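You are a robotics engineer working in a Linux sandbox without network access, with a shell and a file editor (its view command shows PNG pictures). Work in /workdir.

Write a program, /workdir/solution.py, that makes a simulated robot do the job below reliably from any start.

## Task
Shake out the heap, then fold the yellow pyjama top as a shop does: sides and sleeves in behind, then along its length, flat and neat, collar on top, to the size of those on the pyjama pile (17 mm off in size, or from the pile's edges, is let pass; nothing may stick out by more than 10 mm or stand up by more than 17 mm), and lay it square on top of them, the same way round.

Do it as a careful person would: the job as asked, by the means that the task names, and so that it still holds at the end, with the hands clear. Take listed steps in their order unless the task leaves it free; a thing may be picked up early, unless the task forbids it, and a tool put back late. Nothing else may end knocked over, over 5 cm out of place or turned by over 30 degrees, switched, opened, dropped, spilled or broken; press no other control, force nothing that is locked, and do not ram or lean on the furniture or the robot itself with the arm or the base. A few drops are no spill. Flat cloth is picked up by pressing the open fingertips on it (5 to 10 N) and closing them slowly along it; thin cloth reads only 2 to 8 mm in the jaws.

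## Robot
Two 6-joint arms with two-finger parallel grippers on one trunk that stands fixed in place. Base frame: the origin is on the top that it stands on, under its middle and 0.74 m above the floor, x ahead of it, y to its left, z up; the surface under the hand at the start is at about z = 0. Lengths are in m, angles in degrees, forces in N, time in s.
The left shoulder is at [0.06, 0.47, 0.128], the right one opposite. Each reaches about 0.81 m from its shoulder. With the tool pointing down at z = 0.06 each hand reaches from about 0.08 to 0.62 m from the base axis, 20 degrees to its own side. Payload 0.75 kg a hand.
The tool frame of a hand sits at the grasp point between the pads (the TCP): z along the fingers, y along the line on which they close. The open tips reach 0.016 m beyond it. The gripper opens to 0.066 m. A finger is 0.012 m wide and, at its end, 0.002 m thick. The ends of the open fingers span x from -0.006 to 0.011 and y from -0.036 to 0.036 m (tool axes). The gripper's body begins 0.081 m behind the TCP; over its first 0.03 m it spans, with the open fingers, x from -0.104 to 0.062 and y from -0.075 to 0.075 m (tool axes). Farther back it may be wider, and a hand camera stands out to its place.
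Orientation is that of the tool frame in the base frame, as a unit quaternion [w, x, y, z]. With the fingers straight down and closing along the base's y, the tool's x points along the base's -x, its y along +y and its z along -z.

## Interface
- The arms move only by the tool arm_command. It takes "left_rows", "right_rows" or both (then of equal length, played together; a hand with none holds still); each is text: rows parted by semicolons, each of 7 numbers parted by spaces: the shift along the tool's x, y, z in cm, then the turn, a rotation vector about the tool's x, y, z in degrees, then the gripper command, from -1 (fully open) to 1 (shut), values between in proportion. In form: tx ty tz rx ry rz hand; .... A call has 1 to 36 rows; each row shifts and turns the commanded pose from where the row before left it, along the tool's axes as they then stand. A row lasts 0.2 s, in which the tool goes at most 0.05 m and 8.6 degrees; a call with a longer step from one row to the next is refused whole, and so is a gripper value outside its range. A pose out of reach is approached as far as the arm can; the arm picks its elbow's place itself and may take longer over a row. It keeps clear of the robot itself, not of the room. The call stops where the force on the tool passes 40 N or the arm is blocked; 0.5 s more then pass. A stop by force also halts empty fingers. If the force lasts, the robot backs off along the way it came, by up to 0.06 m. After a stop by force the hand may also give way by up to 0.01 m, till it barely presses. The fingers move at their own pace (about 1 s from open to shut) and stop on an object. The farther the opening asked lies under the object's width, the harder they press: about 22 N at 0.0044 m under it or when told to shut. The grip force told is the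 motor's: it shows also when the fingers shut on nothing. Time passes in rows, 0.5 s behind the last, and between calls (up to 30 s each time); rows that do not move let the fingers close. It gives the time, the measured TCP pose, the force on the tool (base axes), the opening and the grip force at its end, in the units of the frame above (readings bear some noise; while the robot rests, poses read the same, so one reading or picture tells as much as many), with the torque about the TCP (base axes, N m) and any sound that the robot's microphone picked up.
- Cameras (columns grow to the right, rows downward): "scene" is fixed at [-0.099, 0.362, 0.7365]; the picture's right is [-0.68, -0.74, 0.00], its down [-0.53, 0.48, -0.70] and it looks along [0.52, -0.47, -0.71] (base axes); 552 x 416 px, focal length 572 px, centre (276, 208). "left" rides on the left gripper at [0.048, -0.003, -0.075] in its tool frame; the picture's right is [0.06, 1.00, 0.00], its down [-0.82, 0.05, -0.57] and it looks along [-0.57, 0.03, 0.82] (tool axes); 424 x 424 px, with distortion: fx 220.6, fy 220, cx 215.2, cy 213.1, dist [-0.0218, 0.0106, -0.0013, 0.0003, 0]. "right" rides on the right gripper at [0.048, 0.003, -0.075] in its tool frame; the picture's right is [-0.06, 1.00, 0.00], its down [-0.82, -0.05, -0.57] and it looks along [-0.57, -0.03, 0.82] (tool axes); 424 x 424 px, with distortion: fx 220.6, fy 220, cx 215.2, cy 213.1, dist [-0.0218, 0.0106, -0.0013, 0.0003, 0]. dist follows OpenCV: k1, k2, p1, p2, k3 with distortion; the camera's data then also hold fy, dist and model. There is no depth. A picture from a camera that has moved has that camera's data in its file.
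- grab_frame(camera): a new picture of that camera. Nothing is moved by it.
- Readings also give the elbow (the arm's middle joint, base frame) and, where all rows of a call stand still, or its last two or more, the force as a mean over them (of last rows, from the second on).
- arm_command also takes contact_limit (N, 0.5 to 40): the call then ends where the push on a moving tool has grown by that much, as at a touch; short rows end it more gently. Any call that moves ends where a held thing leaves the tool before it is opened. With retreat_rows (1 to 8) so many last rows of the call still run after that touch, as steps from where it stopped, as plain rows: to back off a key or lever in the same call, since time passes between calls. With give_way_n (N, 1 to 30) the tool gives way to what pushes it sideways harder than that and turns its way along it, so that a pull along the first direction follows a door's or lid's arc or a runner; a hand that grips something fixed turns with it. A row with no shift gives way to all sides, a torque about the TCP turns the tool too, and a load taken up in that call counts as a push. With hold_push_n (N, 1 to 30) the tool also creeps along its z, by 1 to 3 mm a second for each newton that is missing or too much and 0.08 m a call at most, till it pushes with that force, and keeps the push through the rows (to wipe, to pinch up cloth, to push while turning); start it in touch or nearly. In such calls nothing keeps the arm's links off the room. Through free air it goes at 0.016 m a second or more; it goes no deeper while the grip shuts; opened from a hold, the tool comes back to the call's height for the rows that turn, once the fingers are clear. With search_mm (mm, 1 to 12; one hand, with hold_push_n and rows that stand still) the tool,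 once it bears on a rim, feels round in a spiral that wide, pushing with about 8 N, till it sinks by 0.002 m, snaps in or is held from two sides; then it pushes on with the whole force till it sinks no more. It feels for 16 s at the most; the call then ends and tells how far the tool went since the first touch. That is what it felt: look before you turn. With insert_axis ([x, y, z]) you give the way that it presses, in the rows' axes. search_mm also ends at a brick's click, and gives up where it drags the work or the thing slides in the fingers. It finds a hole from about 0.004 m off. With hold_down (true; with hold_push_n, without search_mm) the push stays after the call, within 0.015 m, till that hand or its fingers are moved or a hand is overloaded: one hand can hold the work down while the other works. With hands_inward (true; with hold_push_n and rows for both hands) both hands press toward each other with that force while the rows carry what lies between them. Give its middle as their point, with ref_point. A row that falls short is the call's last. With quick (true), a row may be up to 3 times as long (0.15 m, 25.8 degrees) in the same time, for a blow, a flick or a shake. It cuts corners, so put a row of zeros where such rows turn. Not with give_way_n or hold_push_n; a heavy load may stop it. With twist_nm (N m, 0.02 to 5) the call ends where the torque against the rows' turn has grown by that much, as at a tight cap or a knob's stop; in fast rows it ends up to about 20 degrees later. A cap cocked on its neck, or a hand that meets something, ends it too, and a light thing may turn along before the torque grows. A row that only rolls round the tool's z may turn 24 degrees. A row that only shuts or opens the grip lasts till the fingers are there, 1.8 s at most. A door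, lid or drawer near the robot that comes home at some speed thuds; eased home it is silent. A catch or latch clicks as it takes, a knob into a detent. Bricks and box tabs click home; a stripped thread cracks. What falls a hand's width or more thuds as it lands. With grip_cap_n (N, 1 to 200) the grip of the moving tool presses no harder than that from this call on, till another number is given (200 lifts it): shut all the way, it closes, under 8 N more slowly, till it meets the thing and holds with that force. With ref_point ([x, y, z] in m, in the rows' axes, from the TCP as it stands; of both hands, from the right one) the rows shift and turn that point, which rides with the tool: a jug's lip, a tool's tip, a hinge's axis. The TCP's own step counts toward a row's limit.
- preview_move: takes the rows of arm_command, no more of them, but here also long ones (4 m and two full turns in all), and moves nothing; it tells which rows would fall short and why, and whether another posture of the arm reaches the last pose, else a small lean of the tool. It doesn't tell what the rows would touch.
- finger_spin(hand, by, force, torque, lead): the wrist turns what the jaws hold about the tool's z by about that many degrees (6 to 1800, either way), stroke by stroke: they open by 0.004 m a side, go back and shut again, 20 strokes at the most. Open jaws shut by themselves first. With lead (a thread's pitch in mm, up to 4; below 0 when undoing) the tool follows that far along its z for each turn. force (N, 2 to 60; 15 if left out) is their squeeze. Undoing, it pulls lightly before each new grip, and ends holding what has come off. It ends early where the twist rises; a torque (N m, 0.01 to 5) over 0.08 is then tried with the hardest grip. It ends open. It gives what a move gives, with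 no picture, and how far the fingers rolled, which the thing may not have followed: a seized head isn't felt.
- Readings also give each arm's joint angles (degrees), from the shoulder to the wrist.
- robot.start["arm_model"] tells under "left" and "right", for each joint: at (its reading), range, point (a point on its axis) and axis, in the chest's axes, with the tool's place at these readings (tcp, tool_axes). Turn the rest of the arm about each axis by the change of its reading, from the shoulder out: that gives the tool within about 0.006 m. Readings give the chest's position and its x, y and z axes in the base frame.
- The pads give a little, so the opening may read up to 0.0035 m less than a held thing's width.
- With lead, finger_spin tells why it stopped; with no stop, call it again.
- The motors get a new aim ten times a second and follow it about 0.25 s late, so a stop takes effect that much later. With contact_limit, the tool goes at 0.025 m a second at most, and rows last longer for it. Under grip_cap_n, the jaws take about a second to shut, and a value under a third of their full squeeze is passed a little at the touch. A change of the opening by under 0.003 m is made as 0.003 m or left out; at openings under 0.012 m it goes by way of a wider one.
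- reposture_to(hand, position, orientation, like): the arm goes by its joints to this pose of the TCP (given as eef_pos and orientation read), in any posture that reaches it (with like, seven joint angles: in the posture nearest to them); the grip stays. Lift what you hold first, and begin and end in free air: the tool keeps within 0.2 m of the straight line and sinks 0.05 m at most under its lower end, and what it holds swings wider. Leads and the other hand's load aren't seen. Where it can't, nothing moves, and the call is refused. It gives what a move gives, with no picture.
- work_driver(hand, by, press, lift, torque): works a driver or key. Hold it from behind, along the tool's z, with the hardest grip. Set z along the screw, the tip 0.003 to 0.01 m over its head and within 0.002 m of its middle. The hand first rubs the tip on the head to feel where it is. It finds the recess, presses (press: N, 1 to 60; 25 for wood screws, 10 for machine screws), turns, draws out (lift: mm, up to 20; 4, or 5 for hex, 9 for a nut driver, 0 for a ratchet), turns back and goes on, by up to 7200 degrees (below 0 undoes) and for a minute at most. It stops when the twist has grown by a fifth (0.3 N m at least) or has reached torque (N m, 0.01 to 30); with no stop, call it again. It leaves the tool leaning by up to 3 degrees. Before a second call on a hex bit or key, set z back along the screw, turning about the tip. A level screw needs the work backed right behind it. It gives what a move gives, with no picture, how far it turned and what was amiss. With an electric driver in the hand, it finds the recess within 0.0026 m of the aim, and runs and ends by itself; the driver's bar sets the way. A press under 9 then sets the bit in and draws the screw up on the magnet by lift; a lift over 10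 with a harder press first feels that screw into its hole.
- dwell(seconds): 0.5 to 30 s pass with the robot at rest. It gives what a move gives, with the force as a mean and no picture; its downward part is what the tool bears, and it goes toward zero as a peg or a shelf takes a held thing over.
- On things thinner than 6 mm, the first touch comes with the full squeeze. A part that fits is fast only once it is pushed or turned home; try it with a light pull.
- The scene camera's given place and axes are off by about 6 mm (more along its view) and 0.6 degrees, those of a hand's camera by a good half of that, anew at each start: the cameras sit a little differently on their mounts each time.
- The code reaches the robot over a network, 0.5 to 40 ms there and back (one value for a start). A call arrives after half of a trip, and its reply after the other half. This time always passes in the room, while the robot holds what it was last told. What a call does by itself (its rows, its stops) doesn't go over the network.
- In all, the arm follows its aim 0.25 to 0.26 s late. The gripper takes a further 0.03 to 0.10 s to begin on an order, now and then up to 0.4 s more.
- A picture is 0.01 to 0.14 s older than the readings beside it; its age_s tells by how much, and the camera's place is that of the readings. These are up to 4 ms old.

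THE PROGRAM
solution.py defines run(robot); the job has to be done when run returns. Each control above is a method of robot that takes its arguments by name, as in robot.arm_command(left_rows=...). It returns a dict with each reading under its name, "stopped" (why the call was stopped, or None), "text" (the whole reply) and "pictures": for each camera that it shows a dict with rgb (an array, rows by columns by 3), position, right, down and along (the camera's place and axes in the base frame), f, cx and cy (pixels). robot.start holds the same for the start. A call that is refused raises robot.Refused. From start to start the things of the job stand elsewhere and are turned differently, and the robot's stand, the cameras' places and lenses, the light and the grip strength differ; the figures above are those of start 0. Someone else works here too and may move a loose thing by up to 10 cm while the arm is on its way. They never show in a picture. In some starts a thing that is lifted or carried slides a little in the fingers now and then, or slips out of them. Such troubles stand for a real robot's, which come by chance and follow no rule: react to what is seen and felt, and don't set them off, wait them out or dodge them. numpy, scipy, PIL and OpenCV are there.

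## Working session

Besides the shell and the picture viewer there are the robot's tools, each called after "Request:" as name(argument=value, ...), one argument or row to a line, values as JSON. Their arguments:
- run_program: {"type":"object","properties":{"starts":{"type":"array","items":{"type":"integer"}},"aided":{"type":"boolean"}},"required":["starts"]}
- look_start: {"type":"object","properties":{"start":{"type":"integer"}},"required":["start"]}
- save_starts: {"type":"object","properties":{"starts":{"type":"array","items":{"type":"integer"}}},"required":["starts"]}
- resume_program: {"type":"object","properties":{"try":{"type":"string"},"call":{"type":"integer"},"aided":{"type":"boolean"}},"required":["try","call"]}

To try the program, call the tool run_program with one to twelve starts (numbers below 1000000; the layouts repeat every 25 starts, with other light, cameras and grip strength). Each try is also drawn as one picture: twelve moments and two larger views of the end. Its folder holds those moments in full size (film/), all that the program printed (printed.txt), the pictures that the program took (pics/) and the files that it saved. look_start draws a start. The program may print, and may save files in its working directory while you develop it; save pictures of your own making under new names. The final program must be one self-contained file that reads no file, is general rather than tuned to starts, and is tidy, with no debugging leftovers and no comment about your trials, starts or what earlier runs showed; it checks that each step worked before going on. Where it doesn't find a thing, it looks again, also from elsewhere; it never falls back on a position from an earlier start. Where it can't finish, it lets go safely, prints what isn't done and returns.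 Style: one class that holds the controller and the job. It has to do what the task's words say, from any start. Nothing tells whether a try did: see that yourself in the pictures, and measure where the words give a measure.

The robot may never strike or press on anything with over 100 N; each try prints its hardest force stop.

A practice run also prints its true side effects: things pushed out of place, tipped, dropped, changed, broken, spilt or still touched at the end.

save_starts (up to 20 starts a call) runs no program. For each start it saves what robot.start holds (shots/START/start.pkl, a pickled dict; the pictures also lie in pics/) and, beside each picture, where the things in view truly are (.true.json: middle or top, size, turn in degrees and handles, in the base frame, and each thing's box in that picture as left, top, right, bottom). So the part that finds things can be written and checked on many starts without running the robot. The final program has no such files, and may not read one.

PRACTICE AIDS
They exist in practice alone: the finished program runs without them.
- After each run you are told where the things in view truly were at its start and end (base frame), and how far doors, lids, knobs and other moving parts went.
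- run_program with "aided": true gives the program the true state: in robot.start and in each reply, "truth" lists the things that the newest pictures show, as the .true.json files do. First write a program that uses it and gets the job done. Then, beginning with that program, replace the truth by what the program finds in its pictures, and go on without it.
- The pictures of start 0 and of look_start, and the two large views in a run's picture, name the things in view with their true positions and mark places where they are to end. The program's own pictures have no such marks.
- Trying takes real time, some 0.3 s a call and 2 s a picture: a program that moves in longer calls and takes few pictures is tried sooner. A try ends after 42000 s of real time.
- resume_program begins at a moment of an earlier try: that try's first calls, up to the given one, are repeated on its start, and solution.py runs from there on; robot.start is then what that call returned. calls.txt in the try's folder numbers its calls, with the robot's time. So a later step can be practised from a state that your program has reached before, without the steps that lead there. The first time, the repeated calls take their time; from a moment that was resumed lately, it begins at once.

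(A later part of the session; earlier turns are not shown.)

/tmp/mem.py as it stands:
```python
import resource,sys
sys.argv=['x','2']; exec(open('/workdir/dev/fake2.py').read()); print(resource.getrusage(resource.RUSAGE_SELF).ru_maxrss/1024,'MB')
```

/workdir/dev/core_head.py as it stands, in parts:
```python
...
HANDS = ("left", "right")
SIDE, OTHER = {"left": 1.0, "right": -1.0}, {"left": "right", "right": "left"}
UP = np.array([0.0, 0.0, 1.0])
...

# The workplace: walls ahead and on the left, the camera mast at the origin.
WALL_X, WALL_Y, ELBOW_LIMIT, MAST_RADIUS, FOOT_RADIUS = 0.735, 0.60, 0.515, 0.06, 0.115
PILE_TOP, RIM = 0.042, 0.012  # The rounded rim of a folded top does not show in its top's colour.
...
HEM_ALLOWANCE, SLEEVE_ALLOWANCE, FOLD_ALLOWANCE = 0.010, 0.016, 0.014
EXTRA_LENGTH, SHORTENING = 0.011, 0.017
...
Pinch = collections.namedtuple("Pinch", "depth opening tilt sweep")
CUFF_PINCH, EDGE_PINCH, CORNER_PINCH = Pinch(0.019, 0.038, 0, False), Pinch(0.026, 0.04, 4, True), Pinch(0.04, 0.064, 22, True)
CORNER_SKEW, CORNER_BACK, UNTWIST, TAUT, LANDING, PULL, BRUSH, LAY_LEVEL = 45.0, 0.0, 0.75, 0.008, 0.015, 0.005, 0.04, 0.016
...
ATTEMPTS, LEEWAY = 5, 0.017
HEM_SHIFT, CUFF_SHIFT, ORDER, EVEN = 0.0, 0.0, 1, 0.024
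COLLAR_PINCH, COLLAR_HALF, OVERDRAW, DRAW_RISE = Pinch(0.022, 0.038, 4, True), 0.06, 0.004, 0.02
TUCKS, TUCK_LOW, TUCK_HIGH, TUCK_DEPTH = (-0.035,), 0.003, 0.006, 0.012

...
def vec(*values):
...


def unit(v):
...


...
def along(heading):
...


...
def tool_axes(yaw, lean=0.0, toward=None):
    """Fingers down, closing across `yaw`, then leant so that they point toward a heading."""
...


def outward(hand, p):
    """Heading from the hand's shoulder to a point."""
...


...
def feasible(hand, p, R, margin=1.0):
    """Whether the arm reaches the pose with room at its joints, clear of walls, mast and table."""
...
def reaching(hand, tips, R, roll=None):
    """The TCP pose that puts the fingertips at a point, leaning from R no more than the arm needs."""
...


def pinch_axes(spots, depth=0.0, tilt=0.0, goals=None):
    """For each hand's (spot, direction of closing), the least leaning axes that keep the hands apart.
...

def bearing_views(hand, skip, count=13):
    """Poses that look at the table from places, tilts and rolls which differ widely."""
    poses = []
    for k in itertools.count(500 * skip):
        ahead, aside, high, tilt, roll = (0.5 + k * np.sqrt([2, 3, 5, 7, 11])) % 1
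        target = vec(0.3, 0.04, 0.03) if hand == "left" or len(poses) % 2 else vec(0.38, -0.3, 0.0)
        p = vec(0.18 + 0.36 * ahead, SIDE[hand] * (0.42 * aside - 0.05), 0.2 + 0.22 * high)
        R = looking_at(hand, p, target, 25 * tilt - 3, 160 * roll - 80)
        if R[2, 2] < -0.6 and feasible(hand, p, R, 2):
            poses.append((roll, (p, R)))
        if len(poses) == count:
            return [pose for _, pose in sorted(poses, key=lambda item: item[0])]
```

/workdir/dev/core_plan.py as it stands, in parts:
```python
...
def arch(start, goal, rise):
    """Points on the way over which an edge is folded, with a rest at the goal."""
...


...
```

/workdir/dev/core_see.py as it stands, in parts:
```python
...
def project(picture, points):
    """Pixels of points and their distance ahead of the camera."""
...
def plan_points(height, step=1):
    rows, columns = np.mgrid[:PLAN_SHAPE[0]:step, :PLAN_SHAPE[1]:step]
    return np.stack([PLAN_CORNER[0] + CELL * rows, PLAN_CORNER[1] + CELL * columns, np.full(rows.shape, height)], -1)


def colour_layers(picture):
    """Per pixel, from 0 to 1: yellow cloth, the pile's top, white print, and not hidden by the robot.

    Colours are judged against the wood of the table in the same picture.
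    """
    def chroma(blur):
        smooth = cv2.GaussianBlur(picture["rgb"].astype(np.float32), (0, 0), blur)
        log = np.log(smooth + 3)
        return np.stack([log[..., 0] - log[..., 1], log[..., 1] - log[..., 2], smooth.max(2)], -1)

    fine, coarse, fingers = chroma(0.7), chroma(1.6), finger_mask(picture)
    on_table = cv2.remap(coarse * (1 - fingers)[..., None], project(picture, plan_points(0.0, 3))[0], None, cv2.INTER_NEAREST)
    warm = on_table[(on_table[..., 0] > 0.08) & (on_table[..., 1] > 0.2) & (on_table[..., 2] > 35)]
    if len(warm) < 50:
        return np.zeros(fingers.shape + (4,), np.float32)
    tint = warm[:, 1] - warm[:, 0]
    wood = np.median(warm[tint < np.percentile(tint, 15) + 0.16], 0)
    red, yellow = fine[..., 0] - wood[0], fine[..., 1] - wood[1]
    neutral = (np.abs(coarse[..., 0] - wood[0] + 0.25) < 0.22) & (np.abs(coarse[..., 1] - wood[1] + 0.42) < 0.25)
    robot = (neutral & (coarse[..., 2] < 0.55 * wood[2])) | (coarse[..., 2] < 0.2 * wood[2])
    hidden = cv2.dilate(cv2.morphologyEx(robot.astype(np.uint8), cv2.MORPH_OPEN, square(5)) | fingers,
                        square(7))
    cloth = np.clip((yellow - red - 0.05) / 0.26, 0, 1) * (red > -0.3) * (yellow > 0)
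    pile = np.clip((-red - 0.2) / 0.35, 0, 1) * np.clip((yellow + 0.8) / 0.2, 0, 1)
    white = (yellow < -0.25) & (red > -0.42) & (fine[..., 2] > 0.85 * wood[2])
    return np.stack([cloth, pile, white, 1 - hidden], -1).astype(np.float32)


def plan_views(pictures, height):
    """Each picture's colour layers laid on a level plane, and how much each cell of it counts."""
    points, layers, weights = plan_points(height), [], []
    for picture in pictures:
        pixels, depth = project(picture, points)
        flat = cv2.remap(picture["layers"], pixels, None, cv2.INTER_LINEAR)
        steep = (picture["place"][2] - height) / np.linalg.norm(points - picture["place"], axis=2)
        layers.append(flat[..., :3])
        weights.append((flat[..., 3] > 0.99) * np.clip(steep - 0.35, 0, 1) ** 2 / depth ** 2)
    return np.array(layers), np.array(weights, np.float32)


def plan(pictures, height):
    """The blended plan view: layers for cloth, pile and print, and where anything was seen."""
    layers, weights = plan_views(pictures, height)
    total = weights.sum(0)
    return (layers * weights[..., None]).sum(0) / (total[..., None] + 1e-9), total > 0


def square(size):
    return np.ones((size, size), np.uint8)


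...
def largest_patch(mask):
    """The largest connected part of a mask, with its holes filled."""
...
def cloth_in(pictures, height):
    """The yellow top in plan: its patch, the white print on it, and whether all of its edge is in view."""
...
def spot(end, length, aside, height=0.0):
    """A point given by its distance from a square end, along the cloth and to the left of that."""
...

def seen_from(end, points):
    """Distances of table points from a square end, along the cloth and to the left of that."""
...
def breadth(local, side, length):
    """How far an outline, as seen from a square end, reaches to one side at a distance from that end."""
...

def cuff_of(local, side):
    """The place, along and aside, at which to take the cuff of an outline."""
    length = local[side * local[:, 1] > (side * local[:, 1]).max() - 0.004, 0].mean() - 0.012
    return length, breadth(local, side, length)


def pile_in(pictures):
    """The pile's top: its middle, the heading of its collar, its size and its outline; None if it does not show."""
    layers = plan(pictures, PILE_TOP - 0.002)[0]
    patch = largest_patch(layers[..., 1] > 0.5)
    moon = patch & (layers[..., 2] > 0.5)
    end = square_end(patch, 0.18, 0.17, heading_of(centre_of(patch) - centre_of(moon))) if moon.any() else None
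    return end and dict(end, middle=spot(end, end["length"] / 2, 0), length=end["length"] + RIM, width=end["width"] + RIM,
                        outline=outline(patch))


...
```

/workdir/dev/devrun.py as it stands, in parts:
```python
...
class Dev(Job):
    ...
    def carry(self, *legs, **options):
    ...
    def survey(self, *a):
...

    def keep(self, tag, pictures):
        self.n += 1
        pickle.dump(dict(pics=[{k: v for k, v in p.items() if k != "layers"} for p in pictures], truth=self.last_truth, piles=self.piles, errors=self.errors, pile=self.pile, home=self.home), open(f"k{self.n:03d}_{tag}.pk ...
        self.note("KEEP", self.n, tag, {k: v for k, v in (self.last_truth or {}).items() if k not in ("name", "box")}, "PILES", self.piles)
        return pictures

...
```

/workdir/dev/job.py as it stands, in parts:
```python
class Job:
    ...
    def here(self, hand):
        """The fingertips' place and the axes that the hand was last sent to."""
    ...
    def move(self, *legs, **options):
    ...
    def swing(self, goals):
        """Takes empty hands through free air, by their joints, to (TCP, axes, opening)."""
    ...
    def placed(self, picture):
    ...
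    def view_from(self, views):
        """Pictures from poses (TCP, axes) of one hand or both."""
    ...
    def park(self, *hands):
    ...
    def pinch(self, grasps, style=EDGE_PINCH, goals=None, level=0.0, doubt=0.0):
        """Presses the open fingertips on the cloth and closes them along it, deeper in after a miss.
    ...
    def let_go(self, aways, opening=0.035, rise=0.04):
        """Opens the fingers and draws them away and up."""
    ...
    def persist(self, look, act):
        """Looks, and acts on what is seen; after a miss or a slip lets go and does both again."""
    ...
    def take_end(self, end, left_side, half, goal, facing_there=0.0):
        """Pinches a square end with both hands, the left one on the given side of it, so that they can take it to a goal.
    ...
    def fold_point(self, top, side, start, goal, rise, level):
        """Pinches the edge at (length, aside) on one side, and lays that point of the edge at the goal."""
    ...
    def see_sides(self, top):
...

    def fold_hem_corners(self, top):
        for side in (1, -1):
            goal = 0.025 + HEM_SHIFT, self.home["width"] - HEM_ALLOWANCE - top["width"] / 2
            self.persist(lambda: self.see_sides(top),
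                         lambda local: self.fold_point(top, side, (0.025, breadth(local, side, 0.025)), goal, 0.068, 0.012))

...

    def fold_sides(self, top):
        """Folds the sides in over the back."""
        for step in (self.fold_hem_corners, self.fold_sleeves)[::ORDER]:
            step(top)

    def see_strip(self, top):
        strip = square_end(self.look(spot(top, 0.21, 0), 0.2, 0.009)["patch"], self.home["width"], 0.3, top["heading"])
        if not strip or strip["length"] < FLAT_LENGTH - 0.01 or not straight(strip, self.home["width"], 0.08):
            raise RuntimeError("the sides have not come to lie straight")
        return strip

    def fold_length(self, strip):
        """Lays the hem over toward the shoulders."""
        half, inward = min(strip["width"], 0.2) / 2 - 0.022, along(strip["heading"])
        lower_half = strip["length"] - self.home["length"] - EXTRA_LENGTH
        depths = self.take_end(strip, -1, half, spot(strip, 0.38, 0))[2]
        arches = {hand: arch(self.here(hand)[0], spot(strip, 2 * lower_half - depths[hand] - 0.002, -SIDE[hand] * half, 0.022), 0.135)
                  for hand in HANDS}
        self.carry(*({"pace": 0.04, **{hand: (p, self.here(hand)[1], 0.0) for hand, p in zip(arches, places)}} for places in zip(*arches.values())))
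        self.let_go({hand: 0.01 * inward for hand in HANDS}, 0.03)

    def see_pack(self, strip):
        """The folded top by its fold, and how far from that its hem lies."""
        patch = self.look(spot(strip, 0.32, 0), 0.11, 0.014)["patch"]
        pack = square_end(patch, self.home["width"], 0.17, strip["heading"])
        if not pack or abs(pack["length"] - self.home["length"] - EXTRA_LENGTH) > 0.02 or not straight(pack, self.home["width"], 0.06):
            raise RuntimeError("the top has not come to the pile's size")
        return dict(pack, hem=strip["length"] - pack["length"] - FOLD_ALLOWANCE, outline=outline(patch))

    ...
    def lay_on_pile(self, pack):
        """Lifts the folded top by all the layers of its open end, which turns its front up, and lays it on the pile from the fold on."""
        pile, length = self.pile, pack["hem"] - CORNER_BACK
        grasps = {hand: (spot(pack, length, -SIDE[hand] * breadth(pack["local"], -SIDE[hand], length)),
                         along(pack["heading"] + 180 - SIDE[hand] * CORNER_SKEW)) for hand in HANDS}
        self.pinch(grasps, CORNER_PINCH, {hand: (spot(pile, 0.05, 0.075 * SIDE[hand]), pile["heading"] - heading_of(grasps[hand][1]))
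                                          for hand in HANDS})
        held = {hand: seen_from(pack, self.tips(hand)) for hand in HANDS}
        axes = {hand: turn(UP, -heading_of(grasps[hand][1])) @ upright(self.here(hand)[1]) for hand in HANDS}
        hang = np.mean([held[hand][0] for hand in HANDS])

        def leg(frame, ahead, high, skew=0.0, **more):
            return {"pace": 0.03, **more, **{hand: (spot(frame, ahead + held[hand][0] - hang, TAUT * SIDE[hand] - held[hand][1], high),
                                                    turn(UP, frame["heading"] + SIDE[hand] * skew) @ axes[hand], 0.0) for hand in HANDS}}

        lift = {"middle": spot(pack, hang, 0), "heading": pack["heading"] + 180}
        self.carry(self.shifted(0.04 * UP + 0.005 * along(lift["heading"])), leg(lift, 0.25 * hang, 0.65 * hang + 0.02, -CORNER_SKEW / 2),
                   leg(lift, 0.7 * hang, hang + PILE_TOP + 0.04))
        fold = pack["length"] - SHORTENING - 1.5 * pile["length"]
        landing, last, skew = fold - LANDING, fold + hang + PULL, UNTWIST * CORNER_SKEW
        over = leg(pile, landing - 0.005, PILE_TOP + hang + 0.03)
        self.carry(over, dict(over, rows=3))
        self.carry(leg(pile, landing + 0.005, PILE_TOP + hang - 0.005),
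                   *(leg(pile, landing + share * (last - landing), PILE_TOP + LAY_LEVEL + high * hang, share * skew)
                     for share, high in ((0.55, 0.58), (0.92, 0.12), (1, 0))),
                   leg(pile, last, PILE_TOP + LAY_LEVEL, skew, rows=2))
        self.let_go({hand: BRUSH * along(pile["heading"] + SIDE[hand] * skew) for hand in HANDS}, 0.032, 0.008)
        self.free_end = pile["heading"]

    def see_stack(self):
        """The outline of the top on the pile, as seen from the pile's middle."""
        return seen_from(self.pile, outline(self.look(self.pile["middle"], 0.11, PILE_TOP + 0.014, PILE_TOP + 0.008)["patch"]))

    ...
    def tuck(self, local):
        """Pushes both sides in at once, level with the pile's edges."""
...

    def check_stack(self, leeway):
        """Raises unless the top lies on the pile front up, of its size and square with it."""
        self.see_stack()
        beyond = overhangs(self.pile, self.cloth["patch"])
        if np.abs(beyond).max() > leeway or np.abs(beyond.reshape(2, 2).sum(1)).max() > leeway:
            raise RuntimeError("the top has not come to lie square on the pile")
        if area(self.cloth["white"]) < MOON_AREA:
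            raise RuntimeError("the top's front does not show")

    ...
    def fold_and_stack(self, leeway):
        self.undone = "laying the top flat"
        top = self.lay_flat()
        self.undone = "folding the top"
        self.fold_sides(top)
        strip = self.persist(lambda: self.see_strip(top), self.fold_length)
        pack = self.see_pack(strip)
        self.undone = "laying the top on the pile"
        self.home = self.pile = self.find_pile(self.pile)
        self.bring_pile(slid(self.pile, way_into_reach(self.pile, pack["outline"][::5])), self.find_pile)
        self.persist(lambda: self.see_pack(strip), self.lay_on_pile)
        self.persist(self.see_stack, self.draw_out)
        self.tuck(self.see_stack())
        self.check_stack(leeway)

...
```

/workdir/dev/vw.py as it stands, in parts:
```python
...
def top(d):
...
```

View /workdir/pics/v.png

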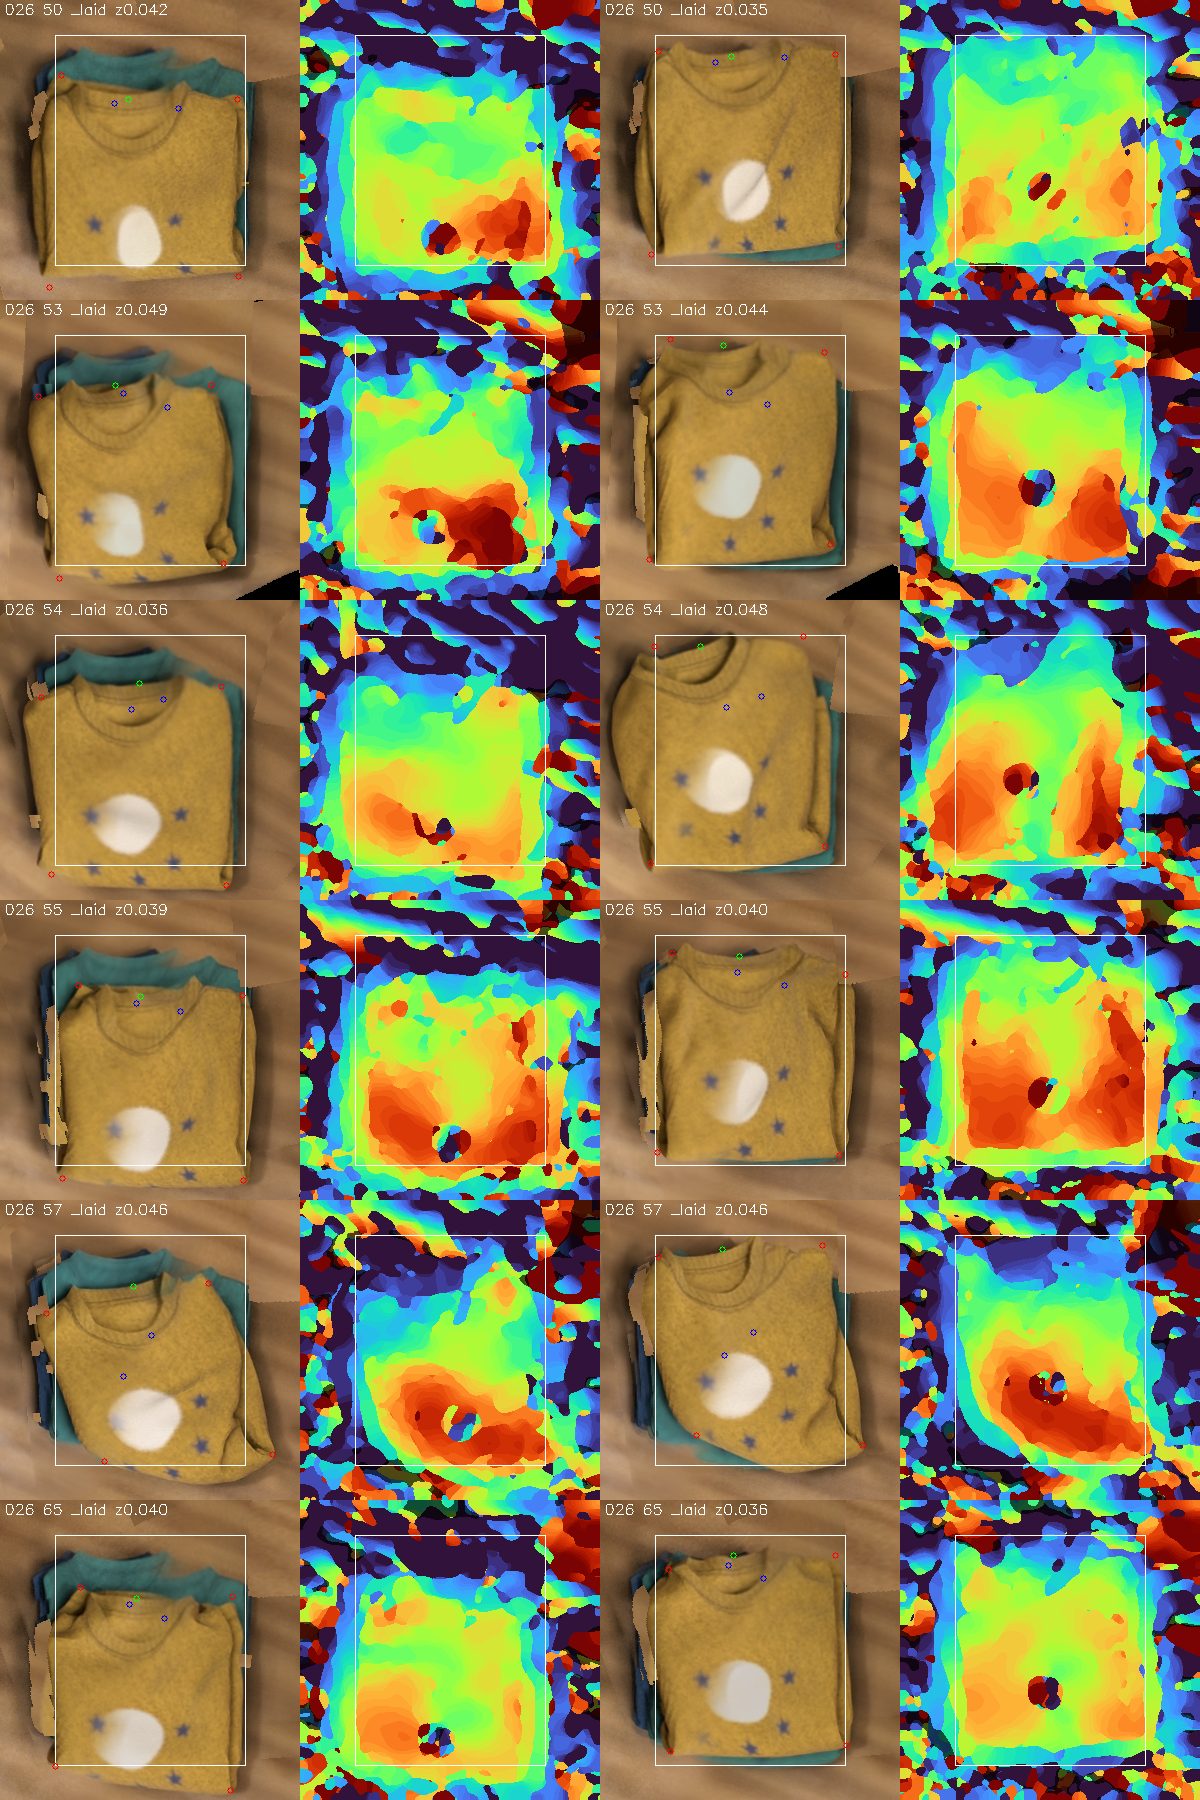

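```bash
cd /workdir/dev
python3 - <<'E'
s=open('core_see.py').read()
a=s.index('def plan_views('); b=s.index('def square(size)')
s=s[:a]+'''def plan_views(pictures, height):
    """Each picture's colour layers laid on a level plane, and how much each cell of it counts."""
    points = plan_points(height)
    for picture in pictures:
        pixels, depth = project(picture, points)
        flat = cv2.remap(picture["layers"], pixels, None, cv2.INTER_LINEAR) / np.float32(255)
        steep = (picture["place"][2] - height) / np.linalg.norm(points - picture["place"].astype(np.float32), axis=2)
        yield flat[..., :3], (flat[..., 3] > 0.99) * np.clip(steep - 0.35, 0, 1) ** 2 / depth ** 2 * picture.get("trust", 1)


def plan(pictures, height):
    """The blended plan view: layers for cloth, pile and print, and where anything was seen."""
    blend = total = 0
    for layers, weight in plan_views(pictures, height):
        blend, total = blend + layers * weight[..., None], total + weight
    return blend / (total[..., None] + 1e-9), total > 0


'''+s[b:]
s=s.replace('''    layers, weights = plan_views(pictures, height)
    bare = ((np.maximum(layers[..., 0], layers[..., 2]) < 0.3) * weights).sum(0)
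    return largest_patch(bare < 0.12 * weights.sum(0))''','''    return largest_patch(sum(weight * ((np.maximum(layers[..., 0], layers[..., 2]) < 0.3) - 0.12)
                             for layers, weight in plan_views(pictures, height)) < 0)''')
s=s.replace("np.full(rows.shape, height)], -1)","np.full(rows.shape, height)], -1).astype(np.float32)")
s=s.replace("return np.zeros(fingers.shape + (4,), np.float32)","return np.zeros(fingers.shape + (4,), np.uint8)")
s=s.replace("return np.stack([cloth, pile, white, 1 - hidden], -1).astype(np.float32)","return (255 * np.stack([cloth, pile, white, 1 - hidden], -1)).round().astype(np.uint8)")
s=s.replace("Per pixel, from 0 to 1:","Per pixel, from 0 to 255:")
s=s.replace('''def pile_in(pictures):''','''def collar_tips(local):
    """The middle between the shoulders of an outline, and by hand the ends of its collar."""
    chest = local[np.abs(local[:, 0] - local[:, 0].max() + 0.06) < 0.02, 1]
    middle, tips = (chest.max() + chest.min()) / 2, {}
    for hand in HANDS:
        aside = SIDE[hand] * (local[:, 1] - middle)
        tips[hand] = local[np.argmax(local[:, 0] - 10 * (aside - 0.058) ** 2 - (aside < 0.045))]
    return middle, tips


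def pile_in(pictures):''')
open('core_see.py','w').write(s)

s=open('core_head.py').read()
s=s.replace('''def bearing_views(''','''def overhead_pose(hand, eye, points):
    """A pose with the hand's camera at the eye, or as near as the arm reaches, and most of the points clear of the fingers."""
    for _ in range(30):
        options, heading = [], outward(hand, eye)
        for roll, lean in itertools.product(range(-150, 151, 30), range(-20, 41, 10)):
            R = tool_axes(heading + roll, lean, heading)
            right, down, ahead = ((points - eye) @ R @ CAMERA_AXES).T
            free = (np.maximum(abs(right), abs(down)) < 0.88 * ahead) & ((down < -0.34 * ahead) | (abs(right) < 0.18 * ahead))
            if feasible(hand, eye - R @ CAMERA_AT, R):
                options.append((0.001 * abs(roll) - free.mean(), eye - R @ CAMERA_AT, R))
        if options:
            return min(options, key=lambda option: option[0])[1:]
        eye = eye + 0.01 * unit(vec(0.3, 0.3 * SIDE[hand], 0.22) - eye)
    raise RuntimeError(f"the {hand} hand cannot look down from {np.round(eye, 2)}")


def bearing_views(''')
s=s.replace('''# The workplace:''','''CAMERA_AT, CAMERA_AXES = np.array([0.048, 0.0, -0.075]), np.array([(0, -0.82, -0.57), (1, 0, 0), (0, -0.57, 0.82)])

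# The workplace:''')
s=s.replace("HEM_SHIFT, CUFF_SHIFT, ORDER, EVEN = 0.0, 0.0, 1, 0.024","CUFF_AT, EVEN = (0.325, 0.247), 0.024")
s=s.replace("COLLAR_PINCH, COLLAR_HALF, OVERDRAW, DRAW_RISE = Pinch(0.022, 0.038, 4, True), 0.06, 0.004, 0.02\n","COLLAR_PINCH, OVERDRAW, DRAW_RISE = Pinch(0.02, 0.038, 4, True), 0.004, 0.02\n")
s=s.replace("TUCKS, TUCK_LOW, TUCK_HIGH, TUCK_DEPTH = (-0.035,), 0.003, 0.006, 0.012","PAT_LEVEL = 0.012")
open('core_head.py','w').write(s)

s=open('job.py').read()
a=s.index('    def fold_hem_corners('); b=s.index('    def see_strip(self, top):')
s=s[:a]+'''    def fold_sides(self, top):
        """Folds the sides in over the back, first at the hem and then by the sleeves."""
        width = self.home["width"]
        for side in (1, -1):
            goal = 0.025, width - HEM_ALLOWANCE - top["width"] / 2
            self.persist(lambda: self.see_sides(top),
                         lambda local: self.fold_point(top, side, (0.025, breadth(local, side, 0.025)), goal, 0.068, 0.012))
        for side, level in ((1, 0.016), (-1, 0.022)):
            goal, rise = (CUFF_AT[0], width - SLEEVE_ALLOWANCE - CUFF_AT[1]), 0.85 * (CUFF_AT[1] - width / 2 - EDGE_PINCH.depth)
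            self.persist(lambda: self.see_sides(top), lambda local: self.fold_point(top, side, cuff_of(local, side), goal, rise, level))

'''+s[b:]
a=s.index('    def fold_length('); b=s.index('    def see_pack(')
s=s[:a]+'''    def fold_length(self, strip):
        """Lays the hem over toward the shoulders, midway between the sides there; returns its width."""
        lower_half = strip["length"] - self.home["length"] - EXTRA_LENGTH
        (middle, width), there = cross_section(strip["local"], 0.03), cross_section(strip["local"], 2 * lower_half - 0.03)[0]
        half = width / 2 - HEM_INSET
        depths = self.take_end(dict(strip, middle=spot(strip, 0.0, middle)), -1, half, spot(strip, 0.38, 0))[2]
        arches = {hand: arch(self.here(hand)[0], spot(strip, 2 * lower_half - depths[hand] - 0.002, there - SIDE[hand] * half, 0.022), 0.135)
                  for hand in HANDS}
        self.carry(*({"pace": 0.04, **{hand: (p, self.here(hand)[1], 0.0) for hand, p in zip(arches, places)}} for places in zip(*arches.values())))
        self.let_go({hand: 0.01 * along(strip["heading"]) for hand in HANDS}, 0.03)

'''+s[b:]
s=s.replace('''hem=strip["length"] - pack["length"] - FOLD_ALLOWANCE, outline=outline(patch))''','''hem=strip["length"] - pack["length"] - FOLD_ALLOWANCE, hem_width=cross_section(strip["local"], 0.03)[1],
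                    outline=outline(patch))''')
s=s.replace('''        grasps = {hand: (spot(pack, length, -SIDE[hand] * breadth(pack["local"], -SIDE[hand], length)),
                         along(pack["heading"] + 180 - SIDE[hand] * CORNER_SKEW)) for hand in HANDS}''','''        middle, width = cross_section(pack["local"], length - 0.02)
        half = np.clip(pack["hem_width"] / 2 + 0.005, width / 2 - 0.008, width / 2)
        grasps = {hand: (spot(pack, length, middle - SIDE[hand] * half), along(pack["heading"] + 180 - SIDE[hand] * CORNER_SKEW))
                  for hand in HANDS}''')
s=s.replace('''        held = {hand: seen_from(pack, self.tips(hand)) for hand in HANDS}''','''        held = {hand: seen_from(pack, self.tips(hand)) - (0, middle) for hand in HANDS}''')
s=s.replace('''lift = {"middle": spot(pack, hang, 0),''','''lift = {"middle": spot(pack, hang, middle),''')
a=s.index('    def see_stack('); b=s.index('    def check_stack(')
s=s[:a]+'''    def look_over_edges(self, pile):
        """Pictures from right above each edge of the pile, which show truly what overhangs it at whatever height."""
        self.park("left")
        corners = vec(-1, 1, 1, 1, 1, -1, -1, -1).reshape(4, 2) * (pile["length"] / 2, pile["width"] / 2)
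        cells, pictures = seen_from(pile, plan_points(0.0)) / np.abs(corners[0]), []
        for a, b in zip(corners, np.roll(corners, 1, axis=0)):
            edge = np.linspace(spot(pile, *a, PILE_TOP + 0.015), spot(pile, *b, PILE_TOP + 0.015), 9)
            points = np.vstack([edge + 0.02 * along(heading) for heading in (0, 90, 180, 270)])
            picture, = self.view_from({"right": overhead_pose("right", edge.mean(0) + 0.25 * UP, points)})
            picture["trust"] = 1 + 30 * (cells @ np.sign((a + b).round(6)) >= np.abs(cells).max(2)).astype(np.uint8)
            pictures.append(self.placed(picture))
        return pictures

    def see_stack(self):
        """The outline of the top on the pile, as seen from the pile's middle."""
        self.cloth = cloth_in(self.look_over_edges(self.pile), PILE_TOP + 0.016)
        return seen_from(self.pile, outline(self.cloth["patch"]))

    def draw_out(self, local):
        """Draws the upper half by the collar to the pile's end, which rolls the fold in by half as much."""
        pile, ahead = self.pile, along(self.pile["heading"])
        middle, tips = collar_tips(local)
        self.park("right")
        self.pinch({hand: (spot(pile, *tips[hand]), -ahead) for hand in HANDS}, COLLAR_PINCH, level=PILE_TOP)
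        arches = {}
        for hand in HANDS:
            way = spot(pile, pile["length"] / 2 + OVERDRAW, tips[hand][1] - middle + 0.003 * SIDE[hand]) - spot(pile, *tips[hand])
            place = self.tips(hand)
            arches[hand] = arch(place, vec(*(place + way)[:2], PILE_TOP + 0.014), DRAW_RISE)
        self.carry(*({hand: (p, self.here(hand)[1], 0.0) for hand, p in zip(arches, places)} for places in zip(*arches.values())))
        self.let_go({hand: 0.022 * ahead for hand in HANDS}, 0.03, 0.012)

    def pat(self):
        spots = {hand: spot(self.pile, -0.055, 0.06 * SIDE[hand], PILE_TOP) for hand in HANDS}
        axes = pinch_axes({hand: (place, along(self.pile["heading"])) for hand, place in spots.items()})
        self.park("right")
        self.swing({hand: (*reaching(hand, place + 0.12 * UP, axes[hand]), 0.055) for hand, place in spots.items()})
        self.move(*({"rows": 3, **{hand: (place + high * UP, axes[hand], 0.055) for hand, place in spots.items()}} for high in (0.045, PAT_LEVEL, PAT_LEVEL)))
        self.move({hand: (place + 0.12 * UP, axes[hand], 0.055) for hand, place in spots.items()})

'''+s[b:]
s=s.replace("        self.tuck(self.see_stack())\n","        self.see_stack()\n        self.pat()\n")
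open('job.py','w').write(s)
s=open('core_see.py').read()
s=s.replace('''def cuff_of(''','''def cross_section(local, length):
    """The middle and the width of an outline at a distance from a square end."""
    left, right = breadth(local, 1, length), breadth(local, -1, length)
    return (left - right) / 2, left + right


def cuff_of(''')
open('core_see.py','w').write(s)
s=open('core_head.py').read()
s=s.replace("CUFF_AT, EVEN = (0.325, 0.247), 0.024","CUFF_AT, EVEN, HEM_INSET = (0.325, 0.247), 0.024, 0.02")
open('core_head.py','w').write(s)
s=open('devrun.py').read()
s=s.replace('''    def keep(self''','''    def look_over_edges(self, *a):
        return self.keep("laid", super().look_over_edges(*a))

    def keep(self''')
open('devrun.py','w').write(s)
E
cat > v9.py <<'E'


def variant(s):
    order = [0, 2, 3, 4, 5, 7, 8, 11, 14, 15, 20, 23]
    k = order.index(s % 25) if s % 25 in order else s % 12
    v = dict(ATTEMPTS=1, LEEWAY=0.05, EVEN=0.04, CORNER_SKEW=40.0, CORNER_BACK=-0.003, SHORTENING=0.022, PULL=0.0, LANDING=0.008)
    v.update(HEM_ALLOWANCE=(0.012, 0.02)[k % 2], CUFF_AT=((0.318, 0.329)[k // 2 % 2], 0.247), EXTRA_LENGTH=(0.008, 0.013, 0.018)[k % 3])
    v.update(COLLAR_PINCH=(Pinch(0.02, 0.038, 4, True), Pinch(0.018, 0.036, 0, False))[k // 6], PAT_LEVEL=(0.012, 0.004)[k // 3 % 2])
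    return v
E
cat tl.py; grep -n "layers" vw.py hm.py mv.py; ./mk devrun.py v9.py; cd ..; python3 /tmp/mem.py
```

```text
"""offline helpers"""
import sys,glob,pickle,os,numpy as np,cv2,time
sys.path.insert(0,'/workdir/dev'); import vw
for _f in ('core_head','core_cam','core_see'): exec(open(f'/workdir/dev/{_f}.py').read())
def old_picture(f):
    d=vw.load(f); p=dict(d['pic']); p['camera']=d['cam']; p['axes']=camera_axes(p); p['position']=np.asarray(p['position'],float)
    if d['cam']!='scene': p['joints']=np.array(d['read'][d['cam']+'_joint angles'])[[0,1,3,4,5,6]]*JOINT_SIGN[d['cam']]
    p['tag']=d['tag']; p['truth']=d.get('truth'); return p
def place(p,errors):
    p['place'],p['view']=corrected_camera(p,errors[p['camera']]); p['layers']=colour_layers(p); return p
def mosaic(pics,height=0.003,up=2,box=(0.0,0.7,-0.55,0.45),power=3):
    """rgb mosaic, +x up, +y left"""
    x0,x1,y0,y1=box; res=CELL/up
    X,Y=np.meshgrid(np.arange(x1,x0,-res),np.arange(y1,y0,-res),indexing='ij'); P=np.stack([X,Y,np.full(X.shape,height)],-1)
    acc=np.zeros(X.shape+(3,),'f4'); W=np.zeros(X.shape,'f4')
    for p in pics:
        uv,d=project(p,P); ok=cv2.remap(p['layers'][...,3].copy(),uv,None,cv2.INTER_LINEAR)>0.99
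        im=cv2.remap(p['rgb'],uv,None,cv2.INTER_CUBIC).astype('f4')
        m=(p['layers'][...,0]>0.8)&(p['layers'][...,3]>0)
        g=np.array([175,135,60])/np.median(p['rgb'][m],0) if m.sum()>500 else 1.0
        st=(p['place'][2]-height)/np.linalg.norm(P-p['place'],axis=2)
        w=np.minimum(cv2.distanceTransform(ok.astype('u1'),cv2.DIST_L2,3)/15,1)*(np.clip(st-0.35,0,1)**2/d**2)**power
        acc+=im*g*w[...,None]; W+=w
    return np.clip(acc/(W[...,None]+1e-12),0,255).astype('u1')
def px(p,box,up=2): return int(round((box[3]-p[1])/CELL*up)),int(round((box[1]-p[0])/CELL*up))
def show_mask(m): return np.ascontiguousarray(m[::-1,::-1])
hm.py:11:        greys.append(np.dstack([g, p['layers'][..., 3]]))
done
2 real 12
sim time 442 releases 10
220.75 MB
```

```bash
cd /workdir; ls; ls dev; wc -l dev/*.py solution.py
```

```text
dev
pics
runs
shots
solution.py
start0
ba.py
ba2.py
ba3.py
core_arm.py
core_arm_v3.py
core_cam.py
core_head.py
core_plan.py
core_see.py
devrun.py
e1.py
e2.py
e3.py
e4.py
e5.py
fake.py
fake2.py
fk
gv.py
hm.py
job.py
job_cloth.py
job_cloth_v5.py
job_pile.py
lays.py
lib0.py
mk
mv.py
old
piles.json
pn
push.py
pv.py
queue.json
st.py
sv.py
tail.py
tl.py
tri.py
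v0.py
v1.py
v2.py
v3.py
v4.py
v5.py
v6.py
v7.py
v8.py
v9.py
vw.py
x1.py
x2.py
x3.py
xp.py
xp2.py
    40 dev/ba.py
    36 dev/ba2.py
    53 dev/ba3.py
   221 dev/core_arm.py
   220 dev/core_arm_v3.py
    90 dev/core_cam.py
   277 dev/core_head.py
   104 dev/core_plan.py
   232 dev/core_see.py
   102 dev/devrun.py
    16 dev/e1.py
    37 dev/e2.py
    41 dev/e3.py
    59 dev/e4.py
    78 dev/e5.py
    24 dev/fake.py
    90 dev/fake2.py
    11 dev/gv.py
    35 dev/hm.py
   688 dev/job.py
   225 dev/job_cloth.py
   223 dev/job_cloth_v5.py
    31 dev/job_pile.py
    22 dev/lays.py
   197 dev/lib0.py
    21 dev/mv.py
    37 dev/push.py
    26 dev/pv.py
    19 dev/st.py
    13 dev/sv.py
    10 dev/tail.py
    26 dev/tl.py
    23 dev/tri.py
     4 dev/v0.py
     4 dev/v1.py
     6 dev/v2.py
     6 dev/v3.py
     7 dev/v4.py
     7 dev/v5.py
     7 dev/v6.py
     7 dev/v7.py
    11 dev/v8.py
     9 dev/v9.py
    47 dev/vw.py
   180 dev/x1.py
   209 dev/x2.py
   183 dev/x3.py
   210 dev/xp.py
    12 dev/xp2.py
  1502 solution.py
  5738 total
```

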